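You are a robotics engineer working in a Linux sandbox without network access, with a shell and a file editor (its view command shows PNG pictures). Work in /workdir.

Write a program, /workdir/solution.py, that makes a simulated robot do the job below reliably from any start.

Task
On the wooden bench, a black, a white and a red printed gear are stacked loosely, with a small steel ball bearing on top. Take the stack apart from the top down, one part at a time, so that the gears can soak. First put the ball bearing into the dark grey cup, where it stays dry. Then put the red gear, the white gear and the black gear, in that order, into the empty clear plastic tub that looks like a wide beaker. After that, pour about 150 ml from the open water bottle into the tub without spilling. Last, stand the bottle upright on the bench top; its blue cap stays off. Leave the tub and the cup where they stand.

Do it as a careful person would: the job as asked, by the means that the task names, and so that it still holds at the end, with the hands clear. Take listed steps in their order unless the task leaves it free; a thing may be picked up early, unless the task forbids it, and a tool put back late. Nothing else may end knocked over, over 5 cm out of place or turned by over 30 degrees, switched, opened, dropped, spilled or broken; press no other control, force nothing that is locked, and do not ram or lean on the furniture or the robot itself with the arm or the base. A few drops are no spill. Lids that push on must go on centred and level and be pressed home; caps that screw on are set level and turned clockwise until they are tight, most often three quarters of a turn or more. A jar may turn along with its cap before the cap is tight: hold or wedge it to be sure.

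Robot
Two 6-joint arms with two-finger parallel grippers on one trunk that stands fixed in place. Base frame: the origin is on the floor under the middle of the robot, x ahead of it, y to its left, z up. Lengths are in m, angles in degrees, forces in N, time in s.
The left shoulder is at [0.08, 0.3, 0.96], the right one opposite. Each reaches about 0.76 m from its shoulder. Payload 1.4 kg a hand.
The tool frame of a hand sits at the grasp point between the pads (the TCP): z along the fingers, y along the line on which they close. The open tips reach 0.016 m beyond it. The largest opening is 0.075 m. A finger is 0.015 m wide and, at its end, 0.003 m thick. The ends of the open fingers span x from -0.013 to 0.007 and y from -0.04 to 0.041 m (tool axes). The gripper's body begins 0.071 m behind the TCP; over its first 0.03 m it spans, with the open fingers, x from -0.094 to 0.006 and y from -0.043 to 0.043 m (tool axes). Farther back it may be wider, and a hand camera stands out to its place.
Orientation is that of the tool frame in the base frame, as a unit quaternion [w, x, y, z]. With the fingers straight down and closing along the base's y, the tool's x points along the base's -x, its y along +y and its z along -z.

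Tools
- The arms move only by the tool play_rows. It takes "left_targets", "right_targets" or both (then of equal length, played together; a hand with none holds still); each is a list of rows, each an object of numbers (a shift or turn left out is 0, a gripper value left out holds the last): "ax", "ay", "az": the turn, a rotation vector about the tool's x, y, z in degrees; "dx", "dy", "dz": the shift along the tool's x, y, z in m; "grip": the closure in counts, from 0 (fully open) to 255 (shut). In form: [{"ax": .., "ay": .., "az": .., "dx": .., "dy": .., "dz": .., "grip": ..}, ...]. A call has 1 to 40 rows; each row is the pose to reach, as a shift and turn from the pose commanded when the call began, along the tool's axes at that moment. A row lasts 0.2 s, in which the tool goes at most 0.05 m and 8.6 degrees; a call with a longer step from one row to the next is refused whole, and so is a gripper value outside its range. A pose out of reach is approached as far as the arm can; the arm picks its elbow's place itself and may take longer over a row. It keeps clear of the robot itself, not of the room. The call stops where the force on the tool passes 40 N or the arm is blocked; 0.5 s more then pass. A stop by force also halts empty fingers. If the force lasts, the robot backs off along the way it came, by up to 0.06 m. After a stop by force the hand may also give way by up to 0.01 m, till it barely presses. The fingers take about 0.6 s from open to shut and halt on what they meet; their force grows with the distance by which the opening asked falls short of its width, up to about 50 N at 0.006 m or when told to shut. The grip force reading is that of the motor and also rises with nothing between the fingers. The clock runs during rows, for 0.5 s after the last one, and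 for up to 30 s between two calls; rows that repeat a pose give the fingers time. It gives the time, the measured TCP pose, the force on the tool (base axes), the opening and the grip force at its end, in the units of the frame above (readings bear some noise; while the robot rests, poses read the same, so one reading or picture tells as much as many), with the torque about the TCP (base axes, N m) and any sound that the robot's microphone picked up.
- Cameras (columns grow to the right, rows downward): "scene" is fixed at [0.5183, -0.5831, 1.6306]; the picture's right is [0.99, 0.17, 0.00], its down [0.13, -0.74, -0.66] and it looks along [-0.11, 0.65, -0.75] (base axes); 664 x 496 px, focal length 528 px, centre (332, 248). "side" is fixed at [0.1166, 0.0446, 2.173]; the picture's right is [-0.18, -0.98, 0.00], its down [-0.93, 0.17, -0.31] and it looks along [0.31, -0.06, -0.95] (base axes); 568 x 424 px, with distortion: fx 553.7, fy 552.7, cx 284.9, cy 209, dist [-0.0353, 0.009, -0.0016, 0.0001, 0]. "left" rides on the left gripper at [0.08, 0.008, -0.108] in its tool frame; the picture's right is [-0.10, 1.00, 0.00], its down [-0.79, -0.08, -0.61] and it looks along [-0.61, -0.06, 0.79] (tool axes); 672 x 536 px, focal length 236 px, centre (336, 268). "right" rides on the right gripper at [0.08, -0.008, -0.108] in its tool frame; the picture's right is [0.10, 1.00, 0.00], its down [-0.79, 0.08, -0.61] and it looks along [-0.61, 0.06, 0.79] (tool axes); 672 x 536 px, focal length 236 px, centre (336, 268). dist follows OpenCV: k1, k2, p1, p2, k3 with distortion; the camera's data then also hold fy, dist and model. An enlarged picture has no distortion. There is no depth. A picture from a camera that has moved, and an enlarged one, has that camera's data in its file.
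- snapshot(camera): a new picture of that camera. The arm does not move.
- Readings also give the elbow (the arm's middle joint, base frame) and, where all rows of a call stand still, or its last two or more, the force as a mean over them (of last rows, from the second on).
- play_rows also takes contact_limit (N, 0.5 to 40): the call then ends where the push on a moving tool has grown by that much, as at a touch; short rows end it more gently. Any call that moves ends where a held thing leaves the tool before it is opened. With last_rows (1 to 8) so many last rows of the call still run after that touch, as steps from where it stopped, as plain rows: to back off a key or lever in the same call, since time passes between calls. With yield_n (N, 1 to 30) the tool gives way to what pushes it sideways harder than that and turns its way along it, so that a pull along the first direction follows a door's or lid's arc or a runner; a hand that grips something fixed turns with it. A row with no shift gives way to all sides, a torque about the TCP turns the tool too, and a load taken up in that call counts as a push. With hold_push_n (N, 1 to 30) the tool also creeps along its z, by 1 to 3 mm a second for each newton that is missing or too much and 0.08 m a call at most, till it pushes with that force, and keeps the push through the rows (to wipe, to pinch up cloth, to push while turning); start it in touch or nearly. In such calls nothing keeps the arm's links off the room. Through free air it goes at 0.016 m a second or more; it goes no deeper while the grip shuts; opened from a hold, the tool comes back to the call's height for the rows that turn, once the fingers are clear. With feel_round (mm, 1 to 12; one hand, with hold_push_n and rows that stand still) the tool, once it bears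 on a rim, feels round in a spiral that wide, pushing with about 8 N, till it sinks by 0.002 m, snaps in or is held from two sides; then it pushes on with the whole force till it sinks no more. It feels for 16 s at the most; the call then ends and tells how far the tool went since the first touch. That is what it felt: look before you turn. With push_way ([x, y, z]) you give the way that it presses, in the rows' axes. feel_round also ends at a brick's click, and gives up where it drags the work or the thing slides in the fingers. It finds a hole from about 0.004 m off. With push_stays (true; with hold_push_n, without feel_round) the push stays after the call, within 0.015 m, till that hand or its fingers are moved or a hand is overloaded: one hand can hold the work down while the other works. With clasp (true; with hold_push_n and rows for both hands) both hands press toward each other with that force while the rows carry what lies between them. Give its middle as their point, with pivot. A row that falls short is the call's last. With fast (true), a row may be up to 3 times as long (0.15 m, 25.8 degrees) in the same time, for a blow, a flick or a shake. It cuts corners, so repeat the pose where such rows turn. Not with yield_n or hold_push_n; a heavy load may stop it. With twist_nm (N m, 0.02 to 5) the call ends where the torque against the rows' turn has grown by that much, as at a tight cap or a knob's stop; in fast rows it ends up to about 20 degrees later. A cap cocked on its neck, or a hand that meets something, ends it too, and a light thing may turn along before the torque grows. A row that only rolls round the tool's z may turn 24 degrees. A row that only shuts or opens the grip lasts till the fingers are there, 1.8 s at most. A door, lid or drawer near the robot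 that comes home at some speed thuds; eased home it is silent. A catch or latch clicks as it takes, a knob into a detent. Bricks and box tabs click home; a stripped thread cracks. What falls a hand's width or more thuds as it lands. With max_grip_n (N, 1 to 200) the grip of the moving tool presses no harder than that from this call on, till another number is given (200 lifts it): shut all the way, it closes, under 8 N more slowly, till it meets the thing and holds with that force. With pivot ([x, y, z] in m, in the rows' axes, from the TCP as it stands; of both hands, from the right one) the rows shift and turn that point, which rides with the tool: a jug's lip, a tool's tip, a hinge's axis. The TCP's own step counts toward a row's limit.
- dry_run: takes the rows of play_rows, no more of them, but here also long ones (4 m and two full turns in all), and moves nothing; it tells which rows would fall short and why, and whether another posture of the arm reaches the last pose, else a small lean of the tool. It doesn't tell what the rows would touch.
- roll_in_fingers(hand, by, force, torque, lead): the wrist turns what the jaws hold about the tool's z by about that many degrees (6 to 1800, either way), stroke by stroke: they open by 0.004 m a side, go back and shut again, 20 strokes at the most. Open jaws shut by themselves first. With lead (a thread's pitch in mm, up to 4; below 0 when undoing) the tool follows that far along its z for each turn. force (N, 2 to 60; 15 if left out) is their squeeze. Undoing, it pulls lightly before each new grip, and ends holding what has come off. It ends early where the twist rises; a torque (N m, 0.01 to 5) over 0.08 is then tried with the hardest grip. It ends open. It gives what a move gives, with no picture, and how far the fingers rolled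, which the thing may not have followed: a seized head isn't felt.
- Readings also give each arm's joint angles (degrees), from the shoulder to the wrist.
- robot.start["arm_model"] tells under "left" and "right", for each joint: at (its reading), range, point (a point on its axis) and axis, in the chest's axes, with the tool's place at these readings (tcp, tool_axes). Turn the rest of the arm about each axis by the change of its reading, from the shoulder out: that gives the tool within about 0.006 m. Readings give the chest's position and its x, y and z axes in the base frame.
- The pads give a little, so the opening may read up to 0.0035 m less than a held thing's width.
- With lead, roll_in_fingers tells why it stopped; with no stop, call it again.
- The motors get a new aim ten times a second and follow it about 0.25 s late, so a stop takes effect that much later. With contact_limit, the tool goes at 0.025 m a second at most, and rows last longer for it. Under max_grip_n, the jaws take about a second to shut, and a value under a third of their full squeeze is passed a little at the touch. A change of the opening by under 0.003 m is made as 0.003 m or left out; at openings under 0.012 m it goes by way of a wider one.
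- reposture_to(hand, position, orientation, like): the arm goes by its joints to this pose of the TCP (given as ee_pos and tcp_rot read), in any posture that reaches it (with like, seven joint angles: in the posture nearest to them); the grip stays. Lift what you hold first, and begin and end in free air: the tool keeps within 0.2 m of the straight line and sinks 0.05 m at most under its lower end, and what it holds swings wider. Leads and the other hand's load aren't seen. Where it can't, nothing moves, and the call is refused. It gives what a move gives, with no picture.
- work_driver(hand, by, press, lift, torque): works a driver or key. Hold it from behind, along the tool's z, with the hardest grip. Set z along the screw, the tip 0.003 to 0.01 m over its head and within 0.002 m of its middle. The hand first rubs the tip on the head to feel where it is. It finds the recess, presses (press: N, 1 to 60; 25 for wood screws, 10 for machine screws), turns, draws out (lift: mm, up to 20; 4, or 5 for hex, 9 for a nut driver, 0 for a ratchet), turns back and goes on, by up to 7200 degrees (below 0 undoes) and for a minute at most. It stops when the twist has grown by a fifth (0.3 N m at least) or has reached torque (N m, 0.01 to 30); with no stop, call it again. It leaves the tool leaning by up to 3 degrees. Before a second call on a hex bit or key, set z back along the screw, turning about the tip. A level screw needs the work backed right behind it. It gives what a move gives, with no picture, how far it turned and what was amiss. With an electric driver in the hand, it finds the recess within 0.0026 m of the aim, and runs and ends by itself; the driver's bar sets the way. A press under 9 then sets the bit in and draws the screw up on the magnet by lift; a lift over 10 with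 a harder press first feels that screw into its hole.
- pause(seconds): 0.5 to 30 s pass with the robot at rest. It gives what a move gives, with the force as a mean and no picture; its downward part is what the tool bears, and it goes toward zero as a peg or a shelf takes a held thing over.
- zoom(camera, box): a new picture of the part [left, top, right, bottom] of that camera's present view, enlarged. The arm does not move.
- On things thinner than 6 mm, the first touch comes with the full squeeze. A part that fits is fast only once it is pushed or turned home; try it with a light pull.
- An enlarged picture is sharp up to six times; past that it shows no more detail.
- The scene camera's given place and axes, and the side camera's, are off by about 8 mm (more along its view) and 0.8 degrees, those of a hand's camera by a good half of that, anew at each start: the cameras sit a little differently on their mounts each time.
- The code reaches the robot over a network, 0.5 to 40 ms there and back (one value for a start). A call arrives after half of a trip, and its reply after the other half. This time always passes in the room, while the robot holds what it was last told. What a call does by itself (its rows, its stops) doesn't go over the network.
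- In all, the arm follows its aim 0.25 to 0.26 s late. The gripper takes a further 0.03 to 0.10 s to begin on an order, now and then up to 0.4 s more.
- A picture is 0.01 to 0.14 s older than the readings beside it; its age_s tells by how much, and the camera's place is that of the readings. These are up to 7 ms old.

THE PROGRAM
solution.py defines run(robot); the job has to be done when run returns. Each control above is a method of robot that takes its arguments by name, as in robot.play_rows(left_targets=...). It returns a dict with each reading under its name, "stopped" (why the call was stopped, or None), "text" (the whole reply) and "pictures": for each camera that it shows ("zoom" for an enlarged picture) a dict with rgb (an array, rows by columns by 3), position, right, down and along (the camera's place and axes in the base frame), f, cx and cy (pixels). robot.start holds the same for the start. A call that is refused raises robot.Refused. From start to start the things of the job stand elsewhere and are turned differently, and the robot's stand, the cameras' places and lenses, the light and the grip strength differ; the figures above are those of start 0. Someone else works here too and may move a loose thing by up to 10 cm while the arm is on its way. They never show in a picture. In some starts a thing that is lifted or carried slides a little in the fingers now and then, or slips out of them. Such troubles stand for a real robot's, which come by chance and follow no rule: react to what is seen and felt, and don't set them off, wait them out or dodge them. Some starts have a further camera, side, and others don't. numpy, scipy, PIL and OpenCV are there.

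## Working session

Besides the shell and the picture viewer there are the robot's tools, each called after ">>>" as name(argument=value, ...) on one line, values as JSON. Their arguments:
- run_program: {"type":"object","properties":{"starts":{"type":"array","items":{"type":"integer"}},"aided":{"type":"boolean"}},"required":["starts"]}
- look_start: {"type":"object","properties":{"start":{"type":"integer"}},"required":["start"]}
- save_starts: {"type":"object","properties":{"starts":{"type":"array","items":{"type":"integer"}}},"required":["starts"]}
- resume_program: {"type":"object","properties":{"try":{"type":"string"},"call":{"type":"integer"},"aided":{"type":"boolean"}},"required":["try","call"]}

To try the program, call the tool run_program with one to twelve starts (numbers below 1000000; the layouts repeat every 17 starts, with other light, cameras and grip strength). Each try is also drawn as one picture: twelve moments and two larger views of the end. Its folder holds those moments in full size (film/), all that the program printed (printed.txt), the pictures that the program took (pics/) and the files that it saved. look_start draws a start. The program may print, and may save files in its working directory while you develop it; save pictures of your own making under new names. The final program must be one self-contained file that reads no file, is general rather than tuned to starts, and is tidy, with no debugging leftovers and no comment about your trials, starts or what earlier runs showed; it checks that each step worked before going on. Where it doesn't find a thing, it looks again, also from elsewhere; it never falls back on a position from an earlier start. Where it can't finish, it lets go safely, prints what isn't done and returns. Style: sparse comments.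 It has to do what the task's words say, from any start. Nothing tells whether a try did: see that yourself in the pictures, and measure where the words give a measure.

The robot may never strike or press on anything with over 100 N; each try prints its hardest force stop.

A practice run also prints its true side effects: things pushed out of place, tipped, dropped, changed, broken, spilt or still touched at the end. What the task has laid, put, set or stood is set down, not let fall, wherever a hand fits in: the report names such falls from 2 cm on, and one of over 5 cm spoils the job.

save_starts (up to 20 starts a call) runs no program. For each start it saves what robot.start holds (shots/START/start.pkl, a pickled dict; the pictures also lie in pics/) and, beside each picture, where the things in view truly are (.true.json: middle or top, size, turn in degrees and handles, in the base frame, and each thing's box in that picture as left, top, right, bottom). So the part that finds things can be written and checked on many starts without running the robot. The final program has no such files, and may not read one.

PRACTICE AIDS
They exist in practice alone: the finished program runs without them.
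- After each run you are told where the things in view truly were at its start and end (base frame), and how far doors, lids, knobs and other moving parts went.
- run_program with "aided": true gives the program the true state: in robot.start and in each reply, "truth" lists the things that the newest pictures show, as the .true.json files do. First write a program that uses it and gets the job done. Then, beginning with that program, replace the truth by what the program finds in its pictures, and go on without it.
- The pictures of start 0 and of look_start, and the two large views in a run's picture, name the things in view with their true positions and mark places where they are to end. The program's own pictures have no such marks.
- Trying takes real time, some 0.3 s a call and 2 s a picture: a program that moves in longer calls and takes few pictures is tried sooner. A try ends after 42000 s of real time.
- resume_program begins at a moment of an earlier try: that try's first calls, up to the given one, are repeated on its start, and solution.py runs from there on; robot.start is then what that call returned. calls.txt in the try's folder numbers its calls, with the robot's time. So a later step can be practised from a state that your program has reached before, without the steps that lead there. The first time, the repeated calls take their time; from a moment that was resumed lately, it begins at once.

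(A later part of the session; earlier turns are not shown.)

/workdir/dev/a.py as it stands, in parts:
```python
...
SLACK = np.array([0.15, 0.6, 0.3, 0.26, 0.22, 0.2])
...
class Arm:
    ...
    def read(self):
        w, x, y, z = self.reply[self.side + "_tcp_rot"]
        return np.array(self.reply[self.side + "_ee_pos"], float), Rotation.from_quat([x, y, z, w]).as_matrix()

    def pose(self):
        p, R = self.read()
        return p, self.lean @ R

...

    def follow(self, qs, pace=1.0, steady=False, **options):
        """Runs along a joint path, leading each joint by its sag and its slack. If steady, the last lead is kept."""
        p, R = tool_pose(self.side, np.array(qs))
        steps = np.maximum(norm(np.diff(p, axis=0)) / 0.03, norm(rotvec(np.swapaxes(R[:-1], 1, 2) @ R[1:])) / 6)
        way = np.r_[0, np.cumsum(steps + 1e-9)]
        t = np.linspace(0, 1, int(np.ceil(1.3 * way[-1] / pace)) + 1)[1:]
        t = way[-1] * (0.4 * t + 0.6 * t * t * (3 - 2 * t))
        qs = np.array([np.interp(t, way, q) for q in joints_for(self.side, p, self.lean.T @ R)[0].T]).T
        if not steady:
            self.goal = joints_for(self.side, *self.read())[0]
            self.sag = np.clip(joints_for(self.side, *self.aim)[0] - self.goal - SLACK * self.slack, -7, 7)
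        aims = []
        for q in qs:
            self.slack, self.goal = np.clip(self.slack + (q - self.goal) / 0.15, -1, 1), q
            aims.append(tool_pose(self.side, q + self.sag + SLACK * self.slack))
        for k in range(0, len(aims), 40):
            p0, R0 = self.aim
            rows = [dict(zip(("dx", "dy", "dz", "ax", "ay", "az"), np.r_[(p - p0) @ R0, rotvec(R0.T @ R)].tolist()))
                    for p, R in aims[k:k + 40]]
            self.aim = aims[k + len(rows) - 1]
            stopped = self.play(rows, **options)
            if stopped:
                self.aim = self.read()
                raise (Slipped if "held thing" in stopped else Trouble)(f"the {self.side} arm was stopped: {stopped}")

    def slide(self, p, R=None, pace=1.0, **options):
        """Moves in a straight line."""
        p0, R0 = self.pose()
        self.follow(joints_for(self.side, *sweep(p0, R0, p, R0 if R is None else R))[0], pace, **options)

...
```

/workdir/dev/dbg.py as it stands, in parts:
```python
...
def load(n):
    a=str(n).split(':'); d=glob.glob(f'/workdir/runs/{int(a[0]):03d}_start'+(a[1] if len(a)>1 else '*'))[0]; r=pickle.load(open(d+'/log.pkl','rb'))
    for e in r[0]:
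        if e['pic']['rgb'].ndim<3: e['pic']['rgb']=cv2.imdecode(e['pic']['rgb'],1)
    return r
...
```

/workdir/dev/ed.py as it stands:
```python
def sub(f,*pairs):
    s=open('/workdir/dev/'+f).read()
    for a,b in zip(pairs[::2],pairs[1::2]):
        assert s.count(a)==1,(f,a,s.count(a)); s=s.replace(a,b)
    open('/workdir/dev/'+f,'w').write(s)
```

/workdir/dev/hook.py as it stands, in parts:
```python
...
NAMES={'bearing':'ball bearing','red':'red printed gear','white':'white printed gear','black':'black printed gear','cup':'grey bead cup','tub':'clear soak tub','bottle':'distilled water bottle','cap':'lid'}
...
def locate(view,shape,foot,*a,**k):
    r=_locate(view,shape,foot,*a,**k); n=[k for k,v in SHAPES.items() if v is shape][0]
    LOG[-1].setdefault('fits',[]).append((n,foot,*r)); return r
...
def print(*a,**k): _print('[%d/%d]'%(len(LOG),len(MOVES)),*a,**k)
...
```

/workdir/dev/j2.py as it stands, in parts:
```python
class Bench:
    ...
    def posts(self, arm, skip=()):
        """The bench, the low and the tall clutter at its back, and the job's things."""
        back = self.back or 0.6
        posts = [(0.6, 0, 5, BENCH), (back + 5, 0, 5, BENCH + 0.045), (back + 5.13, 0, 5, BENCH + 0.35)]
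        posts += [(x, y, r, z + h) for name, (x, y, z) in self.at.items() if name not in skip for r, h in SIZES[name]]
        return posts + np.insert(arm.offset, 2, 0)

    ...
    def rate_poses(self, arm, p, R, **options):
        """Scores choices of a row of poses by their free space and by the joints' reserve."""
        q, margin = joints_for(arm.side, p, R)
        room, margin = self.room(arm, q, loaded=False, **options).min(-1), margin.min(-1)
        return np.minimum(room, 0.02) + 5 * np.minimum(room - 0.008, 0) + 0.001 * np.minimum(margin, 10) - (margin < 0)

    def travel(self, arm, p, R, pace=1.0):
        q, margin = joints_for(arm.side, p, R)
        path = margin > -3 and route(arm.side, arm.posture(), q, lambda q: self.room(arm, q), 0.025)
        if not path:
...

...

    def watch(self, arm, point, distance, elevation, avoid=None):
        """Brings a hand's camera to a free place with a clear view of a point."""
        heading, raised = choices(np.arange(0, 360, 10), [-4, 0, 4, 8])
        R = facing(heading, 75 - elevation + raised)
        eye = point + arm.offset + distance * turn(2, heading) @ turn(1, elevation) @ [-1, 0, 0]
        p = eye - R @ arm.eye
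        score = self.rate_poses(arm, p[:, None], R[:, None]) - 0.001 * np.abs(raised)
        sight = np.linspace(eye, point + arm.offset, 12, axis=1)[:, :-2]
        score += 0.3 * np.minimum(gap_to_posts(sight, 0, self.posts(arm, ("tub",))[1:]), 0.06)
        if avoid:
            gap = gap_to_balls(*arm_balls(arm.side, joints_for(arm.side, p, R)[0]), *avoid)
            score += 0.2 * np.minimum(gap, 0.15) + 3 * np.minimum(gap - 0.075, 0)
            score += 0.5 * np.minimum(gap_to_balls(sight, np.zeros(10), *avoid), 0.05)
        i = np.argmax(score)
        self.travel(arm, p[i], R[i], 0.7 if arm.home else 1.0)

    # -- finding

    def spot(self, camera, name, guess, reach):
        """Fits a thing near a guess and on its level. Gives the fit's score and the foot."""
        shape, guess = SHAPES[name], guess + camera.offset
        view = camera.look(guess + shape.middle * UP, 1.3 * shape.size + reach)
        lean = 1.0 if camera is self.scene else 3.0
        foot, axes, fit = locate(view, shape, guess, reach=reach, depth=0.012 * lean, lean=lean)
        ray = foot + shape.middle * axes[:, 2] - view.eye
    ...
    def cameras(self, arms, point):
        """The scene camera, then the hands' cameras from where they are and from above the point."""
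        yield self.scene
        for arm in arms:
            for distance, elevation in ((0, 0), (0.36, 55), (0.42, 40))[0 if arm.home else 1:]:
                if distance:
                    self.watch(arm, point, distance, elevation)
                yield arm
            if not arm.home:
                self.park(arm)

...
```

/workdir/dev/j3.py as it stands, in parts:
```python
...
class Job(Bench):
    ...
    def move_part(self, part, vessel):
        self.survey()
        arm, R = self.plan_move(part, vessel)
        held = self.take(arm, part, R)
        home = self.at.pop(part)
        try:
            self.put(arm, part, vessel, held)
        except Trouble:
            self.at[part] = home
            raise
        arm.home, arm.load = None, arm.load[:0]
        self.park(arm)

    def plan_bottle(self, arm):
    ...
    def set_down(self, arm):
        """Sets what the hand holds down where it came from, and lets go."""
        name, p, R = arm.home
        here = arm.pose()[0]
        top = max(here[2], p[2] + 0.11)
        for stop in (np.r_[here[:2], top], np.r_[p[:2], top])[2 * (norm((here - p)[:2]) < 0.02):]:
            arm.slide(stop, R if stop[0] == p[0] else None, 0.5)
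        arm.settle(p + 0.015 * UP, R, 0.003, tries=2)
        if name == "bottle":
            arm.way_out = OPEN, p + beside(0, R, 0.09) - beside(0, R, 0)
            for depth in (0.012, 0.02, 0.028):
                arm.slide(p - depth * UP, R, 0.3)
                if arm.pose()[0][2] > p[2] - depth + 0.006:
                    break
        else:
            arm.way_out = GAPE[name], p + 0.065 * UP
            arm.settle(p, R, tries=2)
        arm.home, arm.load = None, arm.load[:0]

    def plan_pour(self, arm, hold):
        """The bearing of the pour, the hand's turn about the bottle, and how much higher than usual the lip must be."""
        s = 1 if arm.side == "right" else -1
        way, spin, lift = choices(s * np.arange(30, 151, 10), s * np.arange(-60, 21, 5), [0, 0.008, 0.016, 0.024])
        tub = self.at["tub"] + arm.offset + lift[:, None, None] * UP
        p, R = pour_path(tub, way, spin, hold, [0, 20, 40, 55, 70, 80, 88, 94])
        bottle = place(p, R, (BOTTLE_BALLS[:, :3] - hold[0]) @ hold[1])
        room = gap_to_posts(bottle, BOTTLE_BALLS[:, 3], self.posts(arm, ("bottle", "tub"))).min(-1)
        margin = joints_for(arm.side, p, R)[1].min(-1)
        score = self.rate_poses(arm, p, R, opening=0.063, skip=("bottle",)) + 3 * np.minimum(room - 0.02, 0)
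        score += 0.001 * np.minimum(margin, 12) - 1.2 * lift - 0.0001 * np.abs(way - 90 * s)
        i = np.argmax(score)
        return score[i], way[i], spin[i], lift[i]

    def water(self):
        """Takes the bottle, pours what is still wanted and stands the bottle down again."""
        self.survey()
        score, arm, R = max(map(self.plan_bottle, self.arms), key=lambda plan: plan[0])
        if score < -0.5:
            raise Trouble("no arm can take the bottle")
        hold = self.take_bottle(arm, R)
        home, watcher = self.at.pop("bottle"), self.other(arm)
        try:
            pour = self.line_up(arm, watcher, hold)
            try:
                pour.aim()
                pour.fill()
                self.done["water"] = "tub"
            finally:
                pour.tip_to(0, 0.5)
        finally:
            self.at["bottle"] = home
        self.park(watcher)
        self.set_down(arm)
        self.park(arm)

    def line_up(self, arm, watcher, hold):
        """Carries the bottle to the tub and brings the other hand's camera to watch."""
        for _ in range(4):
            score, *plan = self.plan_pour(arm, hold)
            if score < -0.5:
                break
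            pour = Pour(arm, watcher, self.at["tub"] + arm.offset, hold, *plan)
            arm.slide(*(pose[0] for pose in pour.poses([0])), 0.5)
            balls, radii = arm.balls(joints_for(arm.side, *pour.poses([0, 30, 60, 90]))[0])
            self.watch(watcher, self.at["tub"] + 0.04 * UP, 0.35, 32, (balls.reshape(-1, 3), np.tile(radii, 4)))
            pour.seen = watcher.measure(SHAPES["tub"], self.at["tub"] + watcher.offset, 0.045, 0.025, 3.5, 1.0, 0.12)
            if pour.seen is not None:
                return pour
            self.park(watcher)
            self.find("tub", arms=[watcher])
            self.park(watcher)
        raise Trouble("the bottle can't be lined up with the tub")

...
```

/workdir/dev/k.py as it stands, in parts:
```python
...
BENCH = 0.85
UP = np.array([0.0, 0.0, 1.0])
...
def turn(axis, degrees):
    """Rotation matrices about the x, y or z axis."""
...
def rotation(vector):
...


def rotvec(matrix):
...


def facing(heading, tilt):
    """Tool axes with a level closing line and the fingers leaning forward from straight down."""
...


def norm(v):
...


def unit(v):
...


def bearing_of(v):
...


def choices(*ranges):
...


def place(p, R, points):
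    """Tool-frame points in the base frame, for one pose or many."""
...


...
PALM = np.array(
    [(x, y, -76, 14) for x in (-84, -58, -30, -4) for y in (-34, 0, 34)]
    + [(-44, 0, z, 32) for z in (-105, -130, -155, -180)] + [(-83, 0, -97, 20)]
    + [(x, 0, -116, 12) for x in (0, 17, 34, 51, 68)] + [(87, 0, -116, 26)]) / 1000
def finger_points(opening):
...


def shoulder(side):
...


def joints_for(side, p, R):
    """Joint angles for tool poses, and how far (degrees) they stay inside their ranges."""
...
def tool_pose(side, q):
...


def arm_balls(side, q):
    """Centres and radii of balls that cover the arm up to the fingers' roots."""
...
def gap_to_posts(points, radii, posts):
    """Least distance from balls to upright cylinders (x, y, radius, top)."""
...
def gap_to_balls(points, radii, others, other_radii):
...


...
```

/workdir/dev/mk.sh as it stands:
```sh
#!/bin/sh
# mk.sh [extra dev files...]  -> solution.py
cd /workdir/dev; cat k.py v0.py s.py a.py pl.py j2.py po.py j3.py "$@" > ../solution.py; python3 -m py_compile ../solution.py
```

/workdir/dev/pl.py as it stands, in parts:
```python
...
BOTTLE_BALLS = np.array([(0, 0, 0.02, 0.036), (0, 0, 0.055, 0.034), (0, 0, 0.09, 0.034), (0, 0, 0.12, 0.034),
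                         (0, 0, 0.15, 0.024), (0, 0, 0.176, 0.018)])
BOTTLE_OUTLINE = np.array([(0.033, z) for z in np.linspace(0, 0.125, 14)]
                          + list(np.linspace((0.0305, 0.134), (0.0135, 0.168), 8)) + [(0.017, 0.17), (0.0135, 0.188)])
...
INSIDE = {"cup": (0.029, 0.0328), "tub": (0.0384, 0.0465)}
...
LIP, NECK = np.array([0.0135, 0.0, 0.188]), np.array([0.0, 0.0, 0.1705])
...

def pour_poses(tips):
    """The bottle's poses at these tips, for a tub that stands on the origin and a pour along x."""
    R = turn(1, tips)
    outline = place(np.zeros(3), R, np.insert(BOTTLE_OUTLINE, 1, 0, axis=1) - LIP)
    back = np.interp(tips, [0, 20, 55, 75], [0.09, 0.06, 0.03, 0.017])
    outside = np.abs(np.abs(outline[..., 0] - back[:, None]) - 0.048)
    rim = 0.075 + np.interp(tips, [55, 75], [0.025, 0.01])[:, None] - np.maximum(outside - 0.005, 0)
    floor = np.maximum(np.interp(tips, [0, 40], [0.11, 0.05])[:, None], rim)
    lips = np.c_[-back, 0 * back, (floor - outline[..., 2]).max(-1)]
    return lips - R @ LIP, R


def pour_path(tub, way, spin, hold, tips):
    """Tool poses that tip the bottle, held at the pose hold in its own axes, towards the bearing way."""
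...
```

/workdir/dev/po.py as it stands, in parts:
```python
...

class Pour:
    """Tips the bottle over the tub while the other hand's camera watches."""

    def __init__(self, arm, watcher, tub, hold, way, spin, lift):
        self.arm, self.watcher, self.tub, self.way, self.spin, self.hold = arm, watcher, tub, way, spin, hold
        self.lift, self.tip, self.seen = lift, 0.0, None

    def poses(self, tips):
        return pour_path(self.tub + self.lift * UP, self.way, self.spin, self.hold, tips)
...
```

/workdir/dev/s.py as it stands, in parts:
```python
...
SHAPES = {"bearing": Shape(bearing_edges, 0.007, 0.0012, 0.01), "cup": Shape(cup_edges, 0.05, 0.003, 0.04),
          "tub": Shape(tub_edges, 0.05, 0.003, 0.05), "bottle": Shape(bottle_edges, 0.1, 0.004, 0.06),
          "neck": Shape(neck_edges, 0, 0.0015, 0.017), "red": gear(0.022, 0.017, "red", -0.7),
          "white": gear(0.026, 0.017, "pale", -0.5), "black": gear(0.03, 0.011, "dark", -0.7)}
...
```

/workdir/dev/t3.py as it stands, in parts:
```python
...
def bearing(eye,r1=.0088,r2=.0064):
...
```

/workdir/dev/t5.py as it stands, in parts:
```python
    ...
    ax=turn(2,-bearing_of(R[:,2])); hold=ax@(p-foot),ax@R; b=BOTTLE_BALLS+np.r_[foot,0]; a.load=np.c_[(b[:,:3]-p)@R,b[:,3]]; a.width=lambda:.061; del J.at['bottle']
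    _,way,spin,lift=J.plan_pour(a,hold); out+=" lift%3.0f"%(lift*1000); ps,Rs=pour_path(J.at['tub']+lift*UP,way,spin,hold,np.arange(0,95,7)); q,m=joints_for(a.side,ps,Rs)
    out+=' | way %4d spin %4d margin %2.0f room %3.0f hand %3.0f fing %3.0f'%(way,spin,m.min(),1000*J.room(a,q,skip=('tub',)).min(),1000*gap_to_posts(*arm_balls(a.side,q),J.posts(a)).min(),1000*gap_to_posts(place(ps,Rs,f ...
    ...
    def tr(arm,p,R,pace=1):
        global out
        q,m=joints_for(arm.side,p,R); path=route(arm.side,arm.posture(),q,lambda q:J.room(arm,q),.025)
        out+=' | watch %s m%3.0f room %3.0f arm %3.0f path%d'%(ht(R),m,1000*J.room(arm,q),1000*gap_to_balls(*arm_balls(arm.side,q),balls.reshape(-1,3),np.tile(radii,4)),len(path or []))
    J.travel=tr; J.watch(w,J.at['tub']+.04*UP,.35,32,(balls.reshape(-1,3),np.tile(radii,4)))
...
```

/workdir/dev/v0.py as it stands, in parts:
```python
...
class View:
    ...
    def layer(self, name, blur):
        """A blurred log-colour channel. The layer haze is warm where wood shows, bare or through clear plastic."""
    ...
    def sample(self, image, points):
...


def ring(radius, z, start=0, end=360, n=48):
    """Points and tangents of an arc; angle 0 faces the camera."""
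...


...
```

View /workdir/dev/a.png

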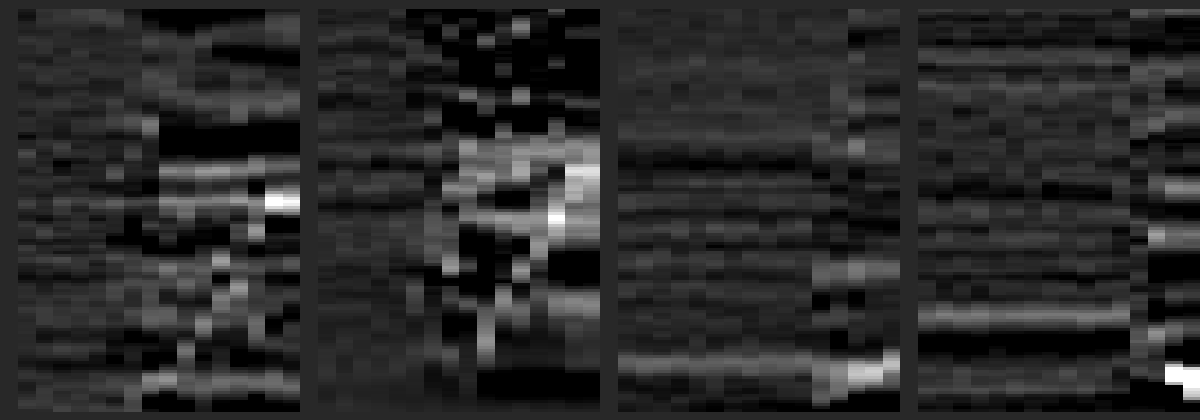

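```bash
cd /workdir/dev; python3 - <<'E'
from ed import sub
s=open('a.py').read(); i=s.index('    def follow('); j=s.index('        for k in range(0, len(aims), 40):')
s=s[:i]+'''    def follow(self, qs, pace=1.0, steady=False, **options):
        """Runs along a joint path, leading each joint by its sag and its slack. If steady, the lead changes slowly."""
        here = joints_for(self.side, *self.read())[0]
        sag = np.clip(joints_for(self.side, *self.aim)[0] - here - SLACK * self.slack, -7, 7)
        self.sag, self.goal = (0.75 * self.sag + 0.25 * sag, self.goal) if steady else (sag, here)
        p, R = tool_pose(self.side, np.array(qs))
        qs = np.r_[[self.goal], joints_for(self.side, p, self.lean.T @ R)[0]]
        p, R = tool_pose(self.side, qs)
        steps = np.maximum(norm(np.diff(p, axis=0)) / 0.03, norm(rotvec(np.swapaxes(R[:-1], 1, 2) @ R[1:])) / 6)
        way = np.r_[0, np.cumsum(steps + 1e-9)]
        t = np.linspace(0, 1, int(np.ceil(1.3 * way[-1] / pace)) + 1)[1:]
        aims = []
        for q in np.array([np.interp(way[-1] * (0.4 * t + 0.6 * t * t * (3 - 2 * t)), way, q) for q in qs.T]).T:
            self.slack, self.goal = np.clip(self.slack + (q - self.goal) / 0.15, -1, 1), q
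            aims.append(tool_pose(self.side, q + self.sag + SLACK * self.slack))
'''+s[j:]
open('a.py','w').write(s)
s=open('pl.py').read(); i=s.index('def pour_poses(')
s=s[:i]+'''def pour_path(tub, way, spin, hold, tips, spot=(-0.022, 0.0)):
    """Tool poses that tip the bottle, held at the pose hold in its own axes, towards the bearing way.

    Its lip comes over the spot (along and across the way), as low as the bottle and the hand clear the rim.
    """
    tips, way, spin = np.asarray(tips, float), turn(2, way)[..., None, :, :], turn(2, spin)[..., None, :, :]
    R, hand = turn(1, tips), np.r_[finger_points(0.063), PALM[:12, :3] + [-0.01, 0, 0.01]]
    hand = place(np.zeros(3), R @ spin, place(*hold, hand))
    bottle = place(np.zeros(3), R, np.insert(BOTTLE_OUTLINE, 1, 0, axis=1))
    feet = np.c_[spot[0] - np.interp(tips, [0, 20, 55, 75], [0.07, 0.04, 0.012, 0]), spot[1] + 0 * tips, 0 * tips] - R @ LIP
    rim = 0.08 + np.interp(tips, [45, 74], [0.025, 0])[:, None]
    lift = np.interp(tips, [0, 40], [0.11, 0.05]) - (feet[:, None] + bottle)[..., 2].min(-1)
    for points in (feet[:, None] + bottle, feet[:, None] + hand):
        lift = np.maximum(lift, (rim - np.maximum(norm(points[..., :2]) - 0.053, 0) - points[..., 2]).max(-1))
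    feet, R = tub + (way @ (feet + lift[..., None] * UP)[..., None])[..., 0], way @ R @ spin
    return feet + R @ hold[0], R @ hold[1]
'''
open('pl.py','w').write(s)
s=open('j3.py').read(); i=s.index('    def plan_pour'); j=s.index('    def water')
s=s[:i]+'''    def plan_pour(self, arm, hold):
        """The bearing of the pour and the hand's turn about the bottle."""
        s = 1 if arm.side == "right" else -1
        way, spin = choices(s * np.arange(30, 151, 10), s * np.arange(-60, 21, 5))
        tub = self.at["tub"] + arm.offset
        p, R = pour_path(tub, way, spin, hold, [0, 20, 40, 55, 70, 80, 90, 100])
        bottle = place(p, R, (np.r_[BOTTLE_BALLS[:, :3], [1.1 * NECK]] - hold[0]) @ hold[1])
        room = gap_to_posts(bottle[..., :-1, :], BOTTLE_BALLS[:, 3], self.posts(arm, ("bottle", "tub"))).min(-1)
        margin = joints_for(arm.side, p, R)[1].min(-1)
        score = self.rate_poses(arm, p, R, opening=0.063, skip=("bottle", "tub")) + 3 * np.minimum(room - 0.02, 0)
        score += 0.001 * np.minimum(margin, 12) - (bottle[:, -2, -1, 2] - tub[2] - 0.1)
        score -= 0.0001 * np.abs(way - 90 * s) + 0.0002 * np.abs(spin)
        i = np.argmax(score)
        return score[i], way[i], spin[i]

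'''+s[j:]
open('j3.py','w').write(s)
sub('j3.py','0.04 * UP, 0.35, 32,','0.04 * UP, 0.35, 42,')
s=open('po.py').read(); i=s.index('class Pour')
s=s[:i]+'''LEVELS = np.arange(0.004, 0.0601, 0.0005)


class Pour:
    """Tips the bottle over the tub while the other hand's camera watches."""

    def __init__(self, arm, watcher, tub, hold, way, spin):
        self.arm, self.watcher, self.tub, self.hold, self.way, self.spin = arm, watcher, tub, hold, way, spin
        self.tip, self.seen = 0.0, None

    def poses(self, tips):
        return pour_path(self.tub, self.way, self.spin, self.hold, tips)

    def tip_to(self, tip, pace, steady=False):
        p, R = self.poses(np.linspace(self.tip, tip, int(abs(tip - self.tip) / 2) + 2)[1:])
        self.tip = tip
        self.arm.follow(joints_for(self.arm.side, p, R)[0], pace, steady)

    def aim(self):
        """Tips the bottle part way and corrects its pose till its neck is seen where it belongs over the tub."""
        for tip, reach, trust in ((45, 0.05, 0.8), (54, 0.02, 0.7), (70, 0.012, 0.0)):
            self.tip_to(tip, 0.5)
            p, tool = self.arm.pose()
            R = tool @ self.hold[1].T
            neck = self.seen + p + R @ (NECK - self.hold[0]) - self.tub
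            view = self.watcher.look(neck - 0.02 * R[:, 2], 0.05 + reach)
            found, axes, fit = locate(view, SHAPES["neck"], neck, R, reach=reach, depth=0.008, lean=1 + 5 * trust)
            print('aim', tip, 'neck %.2f' % fit, ((found - neck) * 1000).round(1), np.degrees(np.cross(R[:, 2], axes[:, 2])), TRUE[NAMES['bottle']].get('tilt') if TRUE else '')
            if fit > 0.14:
                ray, sure = unit(found - view.eye), np.interp(fit, [0.18, 0.3], [0.2, 0.8])
                found = view.eye + ray * (sure * norm(found - view.eye) + (1 - sure) * norm(neck - view.eye))
                R = rotation(trust * np.degrees(np.cross(R[:, 2], axes[:, 2]))) @ R
                self.hold = self.hold[0], R.T @ tool
                self.tub = p + R @ (NECK - self.hold[0]) - (found - self.seen)
        self.tip_to(72, 0.5)

    def look(self):
        """The colour of the tub's far wall at each level, and the brightness of its inside."""
        view = self.watcher.look(self.seen + 0.045 * UP, 0.085)
        R = turn(2, bearing_of(view.eye - self.seen))
        wall = np.array([ring(np.interp(z, [0.003, 0.075], INSIDE["tub"]), z, 100, 260, 90)[0] for z in LEVELS])
        inside = np.array([ring(r, z, n=60)[0] for r, z in zip(*choices((0.01, 0.02, 0.03), (0.01, 0.025, 0.04, 0.05)))])
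        return (view.sample(view.layer("warm", 1.2), place(self.seen, R, wall)),
                view.sample(view.layer("light", 1.2), place(self.seen, R, inside)))

    def level(self, wall, dry):
        rise = (wall[6:] - wall[:-6]) / 0.15
        rise = np.minimum(rise, rise - (dry[6:] - dry[:-6]) / 0.15)
        strength = np.nan_to_num(rise / (1 + np.abs(rise))).mean(1)
        return LEVELS[3:-3][np.argmax(strength)], strength.max()

    def fill(self):
        self.tip_to(74, 0.5, True)
        dry, last = self.look()
        onset = None
        while self.tip < (100 if onset is None else min(onset + 10.5, 100)):
            self.tip_to(self.tip + (1.2 if onset is None else 0.6), 1.0, True)
            wall, inside = self.look()
            stir, last = np.mean(np.abs(inside - last) > 0.25), inside
            if onset is None and stir > 0.02:
                onset = self.tip
            level, strength = self.level(wall, dry)
            STATE.setdefault('fill', []).append((self.tip, stir, level, strength))
            if onset and strength > 0.15 and 0.041 < level < 0.048 and self.tip > onset + 6:
                break
        self.tip_to(70, 1.3, True)
        self.look()
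        self.arm.robot.pause(seconds=1.5)
        print('onset', onset, 'end', STATE['fill'][-1], self.level(self.look()[0], dry))
'''
open('po.py','w').write(s)
sub('t5.py','_,way,spin,lift=J.plan_pour(a,hold); out+=" lift%3.0f"%(lift*1000); ps,Rs=pour_path(J.at[\'tub\']+lift*UP,way,spin,hold,np.arange(0,95,7))','_,way,spin=J.plan_pour(a,hold); ps,Rs=pour_path(J.at[\'tub\'],way,spin,hold,np.arange(0,101,10)); out+=" lip %s"%((place(ps,Rs,((1.1*NECK-hold[0])@hold[1])[None])[[8,9,10],0,2]-BENCH-.0135)*1000).round()','.35,32','.35,42')
sub('j3.py','''            arm.slide(stop, R if stop[0] == p[0] else None, 0.5)
''','''            arm.slide(stop, R if stop[0] == p[0] else None, 0.5)
        arm.look(p, 0.15)
''','''        arm.home, arm.load = None, arm.load[:0]

    def plan_pour''','''        arm.look(p, 0.15)
        arm.home, arm.load = None, arm.load[:0]

    def plan_pour''')
E
./mk.sh hook.py; python3 t5.py | cut -c1-12,28-200
```

```text
 0 r  -25/68p 186 lip [102.  85.  80.] | way   70 spin  -15 margin 13 room  50 hand  26 fing  11 | watch -120/33 m-17 room  81 arm 124 path2 0.5s
 1 r   14/68p 163 lip [102.  85.  80.] | way  100 spin  -15 margin 12 room  50 hand  26 fing  11 | watch  -80/41 m  9 room 140 arm  80 path2 0.4s
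 2 r   43/68p 419 lip [102.  85.  80.] | way   80 spin  -15 margin 12 room  50 hand  26 fing  11 | watch  -60/41 m 13 room 119 arm  54 path2 0.4s
 3 r   14/68p 144 lip [102.  85.  80.] | way  100 spin  -20 margin 17 room  50 hand  22 fing   7 | watch  -70/41 m 16 room 139 arm  76 path2 0.4s
 4 r    7/68p 153 lip [102.  85.  84.] | way   90 spin  -25 margin 15 room  50 hand  23 fing   6 | watch  -40/41 m  4 room  97 arm  39 path2 0.4s
 5 r   13/68p 129 lip [102.  85.  80.] | way   80 spin  -15 margin 15 room  50 hand  26 fing  11 | watch  -80/41 m 15 room 134 arm  66 path2 0.4s
 6 r   41/68p  91 lip [102.  85.  84.] | way   90 spin  -25 margin 15 room  50 hand  23 fing   6 | watch  -70/41 m  7 room 134 arm  69 path2 0.4s
 7 r  -10/68p 171 lip [102.  85.  80.] | way   80 spin  -15 margin 12 room  50 hand  26 fing  11 | watch  -60/41 m  8 room 119 arm  54 path2 0.4s
 8 r   -1/68p 175 lip [102.  85.  80.] | way   90 spin  -20 margin 15 room  50 hand  22 fing   7 | watch  -50/41 m  1 room 115 arm  48 path2 0.4s
 9 r    6/68p 167 lip [102.  85.  80.] | way   90 spin  -20 margin 12 room  50 hand  22 fing   7 | watch  -60/41 m 14 room 128 arm  59 path2 0.4s
10 r    1/68p 177 lip [102.  85.  84.] | way   90 spin  -25 margin 16 room  50 hand  23 fing   6 | watch  -50/41 m  7 room 111 arm  49 path2 0.4s
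11 r   14/68p 206 lip [102.  85.  80.] | way   70 spin  -15 margin 13 room  50 hand  26 fing  11 | watch  -70/41 m  3 room 119 arm  56 path2 0.5s
12 r    1/68p 167 lip [102.  85.  80.] | way   90 spin  -20 margin 14 room  50 hand  22 fing   7 | watch  -70/41 m 13 room 135 arm  67 path2 0.4s
13 r   11/68p 128 lip [102.  85.  80.] | way   90 spin  -20 margin 14 room  50 hand  22 fing   7 | watch  -70/41 m 13 room 134 arm  67 path2 0.4s
14 r    4/68p 140 lip [102.  96.  98.] | way   90 spin  -40 margin 11 room  50 hand  25 fing   5 | watch -100/33 m-16 room  56 arm 106 path2 0.4s
15 r   -1/68p 164 lip [102.  85.  84.] | way   90 spin  -25 margin 14 room  50 hand  23 fing   6 | watch -110/33 m-16 room  85 arm 133 path2 0.4s
16 r    6/68p 109 lip [102.  85.  80.] | way   90 spin  -20 margin 18 room  50 hand  22 fing   7 | watch  -60/41 m  1 room 128 arm  58 path2 0.4s
```

```bash
cd /workdir/dev; python3 - <<'E'
from ed import sub
s=open('j2.py').read(); i=s.index('    def watch('); j=s.index('    # -- finding')
s=s[:i]+'''    def watch(self, arm, point, elevation, bearing, avoid=None):
        """Brings a hand's camera to a free place from which it looks at a point, best along this bearing."""
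        aside, raised, lower, distance = choices(np.arange(-70, 71, 10), [0, 5], [0, 4, 8, 12], [0.34, 0.38, 0.42, 0.46])
        R, point = facing(bearing + aside, 75 - elevation + lower + raised), point + arm.offset
        eye = point - distance[:, None] * (turn(2, bearing + aside) @ turn(1, elevation - lower))[..., 0]
        p = eye - R @ arm.eye
        score = self.rate_poses(arm, p[:, None], R[:, None]) - 0.001 * (raised + lower) - 0.0003 * np.abs(aside)
        sight = np.linspace(eye, point, 12, axis=1)[:, :-2]
        score += np.minimum(gap_to_posts(sight, 0, self.posts(arm, ("tub",))[1:]), 0.05) - 0.03 * distance
        if avoid:
            score += 3 * np.minimum(gap_to_balls(*arm_balls(arm.side, joints_for(arm.side, p, R)[0]), *avoid), 0.085)
        i = np.argmax(score)
        self.travel(arm, p[i], R[i], 0.7 if arm.home else 1.0)

'''+s[j:]
open('j2.py','w').write(s)
sub('j2.py','''            for distance, elevation in ((0, 0), (0.36, 55), (0.42, 40))[0 if arm.home else 1:]:
                if distance:
                    self.watch(arm, point, distance, elevation)
                yield arm
''','''            if arm.home:
                yield arm
            for elevation, aside in ((55, 0), (40, 35)):
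                self.watch(arm, point, elevation, bearing_of(point - shoulder(arm.side)) + aside)
                yield arm
''')
sub('j3.py','0.04 * UP, 0.35, 42, (balls','0.04 * UP, 42, pour.way + 180, (balls')
sub('t5.py','.35,42,','42,way+180,',"out+=' | watch %s","e=p+R@arm.eye-J.at['tub']-.04*UP; out+=' d%3.0f el%2.0f'%(1000*norm(e),np.degrees(np.arcsin(unit(e)[2]))); out+=' | watch %s")
E
./mk.sh hook.py; python3 t5.py | cut -c1-2,52-200
```

```text
 0.] | way   70 spin  -15 margin 13 room  50 hand  26 fing  11 d380 el34 | watch  -70/41 m 10 room 166 arm  97 path2 0.5s
 1.] | way  100 spin  -15 margin 12 room  50 hand  26 fing  11 d340 el34 | watch  -80/41 m 19 room 129 arm  90 path2 0.5s
 2.] | way   80 spin  -15 margin 12 room  50 hand  26 fing  11 d380 el38 | watch  -70/37 m 13 room 157 arm  88 path2 0.5s
 3.] | way  100 spin  -20 margin 17 room  50 hand  22 fing   7 d340 el34 | watch  -80/41 m 15 room 136 arm  89 path2 0.5s
 4.] | way   90 spin  -25 margin 15 room  50 hand  23 fing   6 d340 el30 | watch  -70/45 m 25 room 125 arm  91 path2 0.5s
 5.] | way   80 spin  -15 margin 15 room  50 hand  26 fing  11 d380 el38 | watch  -80/37 m 13 room 149 arm  94 path2 0.5s
 6.] | way   90 spin  -25 margin 15 room  50 hand  23 fing   6 d340 el34 | watch  -80/41 m  8 room 131 arm  86 path2 0.5s
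 7.] | way   80 spin  -15 margin 12 room  50 hand  26 fing  11 d380 el38 | watch  -70/37 m 11 room 157 arm  88 path2 0.5s
 8.] | way   90 spin  -20 margin 15 room  50 hand  22 fing   7 d340 el30 | watch  -80/45 m 18 room 146 arm 102 path2 0.5s
 9.] | way   90 spin  -20 margin 12 room  50 hand  22 fing   7 d340 el30 | watch  -80/45 m 18 room 112 arm 102 path2 0.5s
10.] | way   90 spin  -25 margin 16 room  50 hand  23 fing   6 d380 el34 | watch  -70/41 m 12 room 154 arm 111 path2 0.5s
11.] | way   70 spin  -15 margin 13 room  50 hand  26 fing  11 d340 el30 | watch  -90/45 m 19 room 111 arm  94 path2 0.5s
12.] | way   90 spin  -20 margin 14 room  50 hand  22 fing   7 d380 el38 | watch  -70/37 m 12 room 155 arm  94 path2 0.5s
13.] | way   90 spin  -20 margin 14 room  50 hand  22 fing   7 d380 el38 | watch  -70/37 m 12 room 164 arm  93 path2 0.6s
14.] | way   90 spin  -40 margin 11 room  50 hand  25 fing   5 d380 el30 | watch  -60/45 m 20 room 129 arm 115 path2 0.6s
15.] | way   90 spin  -25 margin 14 room  50 hand  23 fing   6 d420 el30 | watch  -70/45 m 12 room 158 arm 163 path2 0.5s
16.] | way   90 spin  -20 margin 18 room  50 hand  22 fing   7 d340 el30 | watch  -80/45 m 19 room 121 arm 102 path2 0.5s
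```

>>> run_program(starts=[48,34,42,49], aided=true)

```text
start 48: the program did not end by itself; ended at 243 s after 218 calls; force stops 0; side effects: water bottle tipped; water bottle is still touched; picture: runs/016_start48/film.png
truly, at the start (base frame, m): ball bearing middle [0.59, 0.02, 0.907], turned -90.0 degrees; grey bead cup middle [0.506, 0.149, 0.888], turned -52.0 degrees; red printed gear middle [0.59, 0.02, 0.894], turned -90.0 degrees; clear soak tub middle [0.629, -0.094, 0.888], turned -122.0 degrees; white printed gear middle [0.59, 0.02, 0.874], turned -90.0 degrees; black printed gear middle [0.59, 0.02, 0.857], turned -90.0 degrees; distilled water bottle middle [0.591, -0.259, 0.944], turned -107.0 degrees; finishing bench top top [0.73, 0.16, 0.85], turned -90.0 degrees; lid middle [0.65, -0.33, 0.858], turned -90.0 degrees; white filament offcut middle [0.735, -0.41, 0.851], turned -110.0 degrees; support scrap middle [0.745, 0.173, 0.86], turned -97.0 degrees; tools drawer middle [0.673, 0.41, 0.652], slid to 0.0 (shut 0.0, open 0.38); sponge middle [0.78, 0.29, 0.866]; grey printed cover plate middle [0.78, -0.345, 0.86], turned 0.0 degrees; sanding block middle [0.79, -0.24, 0.865], turned -5.0 degrees; yellow scrap tray middle [0.775, 0.165, 0.87], turned 0.0 degrees
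truly, at the end (base frame, m): ball bearing middle [0.499, 0.152, 0.857], turned -134.0 degrees; grey bead cup middle [0.506, 0.149, 0.888], turned -52.0 degrees; red printed gear middle [0.624, -0.091, 0.864], turned -87.0 degrees; clear soak tub middle [0.63, -0.094, 0.888], turned -120.0 degrees; white printed gear middle [0.658, -0.096, 0.879], turned -95.0 degrees; black printed gear middle [0.618, -0.092, 0.883], turned -80.0 degrees; distilled water bottle middle [0.64, -0.215, 0.975], turned -5.0 degrees; finishing bench top top [0.73, 0.16, 0.85], turned -90.0 degrees; lid middle [0.65, -0.33, 0.858], turned -90.0 degrees; sanding block middle [0.79, -0.24, 0.865], turned -5.0 degrees; brass insert of the grey block middle [0.775, -0.13, 0.866], slid to 0.0 (shut 0.0, open 0.006); grey printed block middle [0.775, -0.13, 0.857], turned -90.0 degrees; grey printed cover plate middle [0.78, -0.345, 0.86], turned 0.0 degrees; green printed block middle [0.765, -0.05, 0.857], turned -90.0 degrees; white filament offcut middle [0.735, -0.41, 0.851], turned -110.0 degrees; insert press switch middle [0.902, -0.132, 0.873], turned to -35.0 degrees (shut -35.0, open 35.0)
truly, parts that move: tools drawer slides from 0 (shut) to 380 (open) mm: 0 at the start, 0 to 0 on the way, 0 at the end; brass insert of the white block slides from 0 (shut) to 6 (open) mm: 0 at the start, 0 to 0 on the way, 0 at the end; brass insert of the green block slides from 0 (shut) to 6 (open) mm: 0 at the start, 0 to 0 on the way, 0 at the end; brass insert of the grey block slides from 0 (shut) to 6 (open) mm: 0 at the start, 0 to 0 on the way, 0 at the end; insert press switch turns from -35 (shut) to 35 (open) degrees: -35 at the start, -35 to -35 on the way, -35 at the end
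[60/123] aim 45 neck 0.15 [-12.3 -17.7   3.2] [ 8.3 -2.7  2.7] 38
[61/124] aim 54 neck 0.12 [  2.7 -12.5   3.1] [ 4.4 -0.8  1.1] 52
[62/125] aim 70 neck 0.06 [ 0.2 -0.7  9.8] [-0.   0.  -0.1] 68

start 34: the program did not end by itself; ended at 135 s after 127 calls; force stops 0; side effects: none; picture: runs/016_start34/film.png
truly, at the start (base frame, m): ball bearing middle [0.54, -0.03, 0.907], turned -90.0 degrees; grey bead cup middle [0.502, 0.136, 0.888], turned -101.0 degrees; red printed gear middle [0.54, -0.03, 0.894], turned -90.0 degrees; clear soak tub middle [0.488, -0.242, 0.888], turned 26.0 degrees; white printed gear middle [0.54, -0.03, 0.874], turned -90.0 degrees; black printed gear middle [0.54, -0.03, 0.857], turned -90.0 degrees; distilled water bottle middle [0.635, -0.195, 0.944], turned -22.0 degrees; finishing bench top top [0.68, 0.11, 0.85], turned -90.0 degrees; lid middle [0.6, -0.38, 0.858], turned -90.0 degrees; tools drawer middle [0.623, 0.36, 0.652], slid to 0.0 (shut 0.0, open 0.38); sponge middle [0.73, 0.24, 0.866]; support scrap middle [0.695, 0.123, 0.86], turned -97.0 degrees; kitchen scale tare button middle [0.714, 0.475, 0.869], slid to -0.0 (shut 0.0, open 0.002); yellow scrap tray middle [0.725, 0.115, 0.87], turned 0.0 degrees; support scrap middle [0.725, 0.115, 0.86], turned -88.0 degrees; support scrap middle [0.755, 0.107, 0.86], turned -79.0 degrees
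truly, at the end (base frame, m): ball bearing middle [0.509, 0.135, 0.865], turned -110.0 degrees; grey bead cup middle [0.502, 0.136, 0.888], turned -101.0 degrees; red printed gear middle [0.481, -0.246, 0.864], turned -110.0 degrees; clear soak tub middle [0.489, -0.244, 0.888], turned 25.0 degrees; white printed gear middle [0.503, -0.243, 0.88], turned -111.0 degrees; black printed gear middle [0.54, -0.03, 0.857], turned -90.0 degrees; distilled water bottle middle [0.635, -0.195, 0.944], turned -22.0 degrees; finishing bench top top [0.68, 0.11, 0.85], turned -90.0 degrees; brass insert of the white block middle [0.72, -0.02, 0.866], slid to 0.0 (shut 0.0, open 0.006); white printed block middle [0.72, -0.02, 0.857], turned -90.0 degrees; brass insert of the green block middle [0.715, -0.1, 0.866], slid to 0.0 (shut 0.0, open 0.006); green printed block middle [0.715, -0.1, 0.857], turned -90.0 degrees; support scrap middle [0.695, 0.123, 0.86], turned -97.0 degrees; yellow scrap tray middle [0.725, 0.115, 0.87], turned 0.0 degrees; support scrap middle [0.725, 0.115, 0.86], turned -88.0 degrees; brass insert of the grey block middle [0.725, -0.18, 0.866], slid to 0.0 (shut 0.0, open 0.006)
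truly, parts that move: tools drawer slides from 0 (shut) to 380 (open) mm: 0 at the start, 0 to 0 on the way, 0 at the end; kitchen scale tare button slides from 0 (shut) to 2 (open) mm: -0 at the start, -0 to -0 on the way, -0 at the end; brass insert of the grey block slides from 0 (shut) to 6 (open) mm: 0 at the start, 0 to 0 on the way, 0 at the end; brass insert of the white block slides from 0 (shut) to 6 (open) mm: 0 at the start, 0 to 0 on the way, 0 at the end; brass insert of the green block slides from 0 (shut) to 6 (open) mm: 0 at the start, 0 to 0 on the way, 0 at the end

start 42: the program ran to its end; ended at 316 s after 255 calls; force stops 0; side effects: gear black does not stay where it was left; picture: runs/016_start42/film.png
truly, at the start (base frame, m): ball bearing middle [0.54, -0.03, 0.907], turned -90.0 degrees; grey bead cup middle [0.595, 0.106, 0.888], turned 78.0 degrees; red printed gear middle [0.54, -0.03, 0.894], turned -90.0 degrees; clear soak tub middle [0.509, -0.17, 0.888], turned 165.0 degrees; white printed gear middle [0.54, -0.03, 0.874], turned -90.0 degrees; black printed gear middle [0.54, -0.03, 0.857], turned -90.0 degrees; distilled water bottle middle [0.498, -0.311, 0.944], turned -46.0 degrees; finishing bench top top [0.68, 0.11, 0.85], turned -90.0 degrees; lid middle [0.6, -0.38, 0.858], turned -90.0 degrees; tools drawer middle [0.623, 0.36, 0.652], slid to 0.0 (shut 0.0, open 0.38); sponge middle [0.73, 0.24, 0.866]; support scrap middle [0.695, 0.123, 0.86], turned -97.0 degrees; kitchen scale tare button middle [0.714, 0.475, 0.869], slid to -0.0 (shut 0.0, open 0.002); yellow scrap tray middle [0.725, 0.115, 0.87], turned 0.0 degrees; support scrap middle [0.725, 0.115, 0.86], turned -88.0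 degrees; support scrap middle [0.755, 0.107, 0.86], turned -79.0 degrees
truly, at the end (base frame, m): ball bearing middle [0.595, 0.107, 0.857], turned -75.0 degrees; grey bead cup middle [0.593, 0.108, 0.888], turned 80.0 degrees; red printed gear middle [0.558, -0.182, 0.878], turned -103.0 degrees; clear soak tub middle [0.534, -0.18, 0.888], turned 150.0 degrees; white printed gear middle [0.522, -0.175, 0.864], turned -116.0 degrees; black printed gear middle [0.522, -0.185, 0.902], turned -155.0 degrees; distilled water bottle middle [0.506, -0.311, 0.944], turned -47.0 degrees; finishing bench top top [0.68, 0.11, 0.85], turned -90.0 degrees; lid middle [0.6, -0.38, 0.858], turned -90.0 degrees
truly, parts that move: tools drawer slides from 0 (shut) to 380 (open) mm: 0 at the start, 0 to 0 on the way, 0 at the end; kitchen scale tare button slides from 0 (shut) to 2 (open) mm: -0 at the start, -0 to -0 on the way, -0 at the end; brass insert of the white block slides from 0 (shut) to 6 (open) mm: 0 at the start, 0 to 0 on the way, 0 at the end; brass insert of the green block slides from 0 (shut) to 6 (open) mm: 0 at the start, 0 to 0 on the way, 0 at the end; brass insert of the grey block slides from 0 (shut) to 6 (open) mm: 0 at the start, 0 to 0 on the way, 0 at the end; insert press switch turns from -35 (shut) to 35 (open) degrees: -35 at the start, -35 to -35 on the way, -35 at the end
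[62/118] aim 45 neck 0.28 [-2.7  1.8  3.4] [-1.2  1.5 -1.2] 43
[63/119] aim 54 neck 0.26 [0.  3.4 0.8] [ 0.2 -0.2  0.2] 52
[64/120] aim 70 neck 0.21 [0.3 2.  0.3] [ 0.4 -0.3  0.7] 68
[90/147] onset 80.00000000000001 end (90.79999999999991, np.float64(0.21388888888888888), np.float64(0.049500000000000044), np.float32(0.1955624)) (np.float64(0.052000000000000046), np.float32(0.12665612))
[99/156] cpu 105 clock 313

start 49: the program did not end by itself; ended at 81 s after 83 calls; force stops 0; side effects: none; picture: runs/016_start49/film.png
truly, at the start (base frame, m): ball bearing middle [0.54, 0.02, 0.907], turned -90.0 degrees; grey bead cup middle [0.582, 0.138, 0.888], turned 76.0 degrees; red printed gear middle [0.54, 0.02, 0.894], turned -90.0 degrees; clear soak tub middle [0.575, -0.181, 0.888], turned 169.0 degrees; white printed gear middle [0.54, 0.02, 0.874], turned -90.0 degrees; black printed gear middle [0.54, 0.02, 0.857], turned -90.0 degrees; distilled water bottle middle [0.508, -0.308, 0.944], turned 20.0 degrees; finishing bench top top [0.68, 0.16, 0.85], turned -90.0 degrees; lid middle [0.6, -0.33, 0.858], turned -90.0 degrees; support scrap middle [0.695, 0.173, 0.86], turned -97.0 degrees; sponge middle [0.73, 0.29, 0.866]; tools drawer middle [0.623, 0.41, 0.652], slid to 0.0 (shut 0.0, open 0.38); yellow scrap tray middle [0.725, 0.165, 0.87], turned 0.0 degrees; support scrap middle [0.725, 0.165, 0.86], turned -88.0 degrees; support scrap middle [0.755, 0.157, 0.86], turned -79.0 degrees; kitchen scale tare button middle [0.714, 0.525, 0.869], slid to -0.0 (shut 0.0, open 0.002)
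truly, at the end (base frame, m): ball bearing middle [0.583, 0.139, 0.857], turned -78.0 degrees; grey bead cup middle [0.582, 0.138, 0.888], turned 76.0 degrees; red printed gear middle [0.578, -0.176, 0.864], turned -106.0 degrees; clear soak tub middle [0.575, -0.181, 0.888], turned 170.0 degrees; white printed gear middle [0.54, 0.02, 0.874], turned -90.0 degrees; black printed gear middle [0.54, 0.02, 0.857], turned -90.0 degrees; distilled water bottle middle [0.508, -0.308, 0.944], turned 20.0 degrees; finishing bench top top [0.68, 0.16, 0.85], turned -90.0 degrees; lid middle [0.6, -0.33, 0.858], turned -90.0 degrees
truly, parts that move: tools drawer slides from 0 (shut) to 380 (open) mm: 0 at the start, 0 to 0 on the way, 0 at the end; kitchen scale tare button slides from 0 (shut) to 2 (open) mm: -0 at the start, -0 to -0 on the way, -0 at the end; brass insert of the grey block slides from 0 (shut) to 6 (open) mm: 0 at the start, 0 to 0 on the way, 0 at the end; brass insert of the white block slides from 0 (shut) to 6 (open) mm: 0 at the start, 0 to 0 on the way, 0 at the end; brass insert of the green block slides from 0 (shut) to 6 (open) mm: 0 at the start, 0 to 0 on the way, 0 at the end
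```

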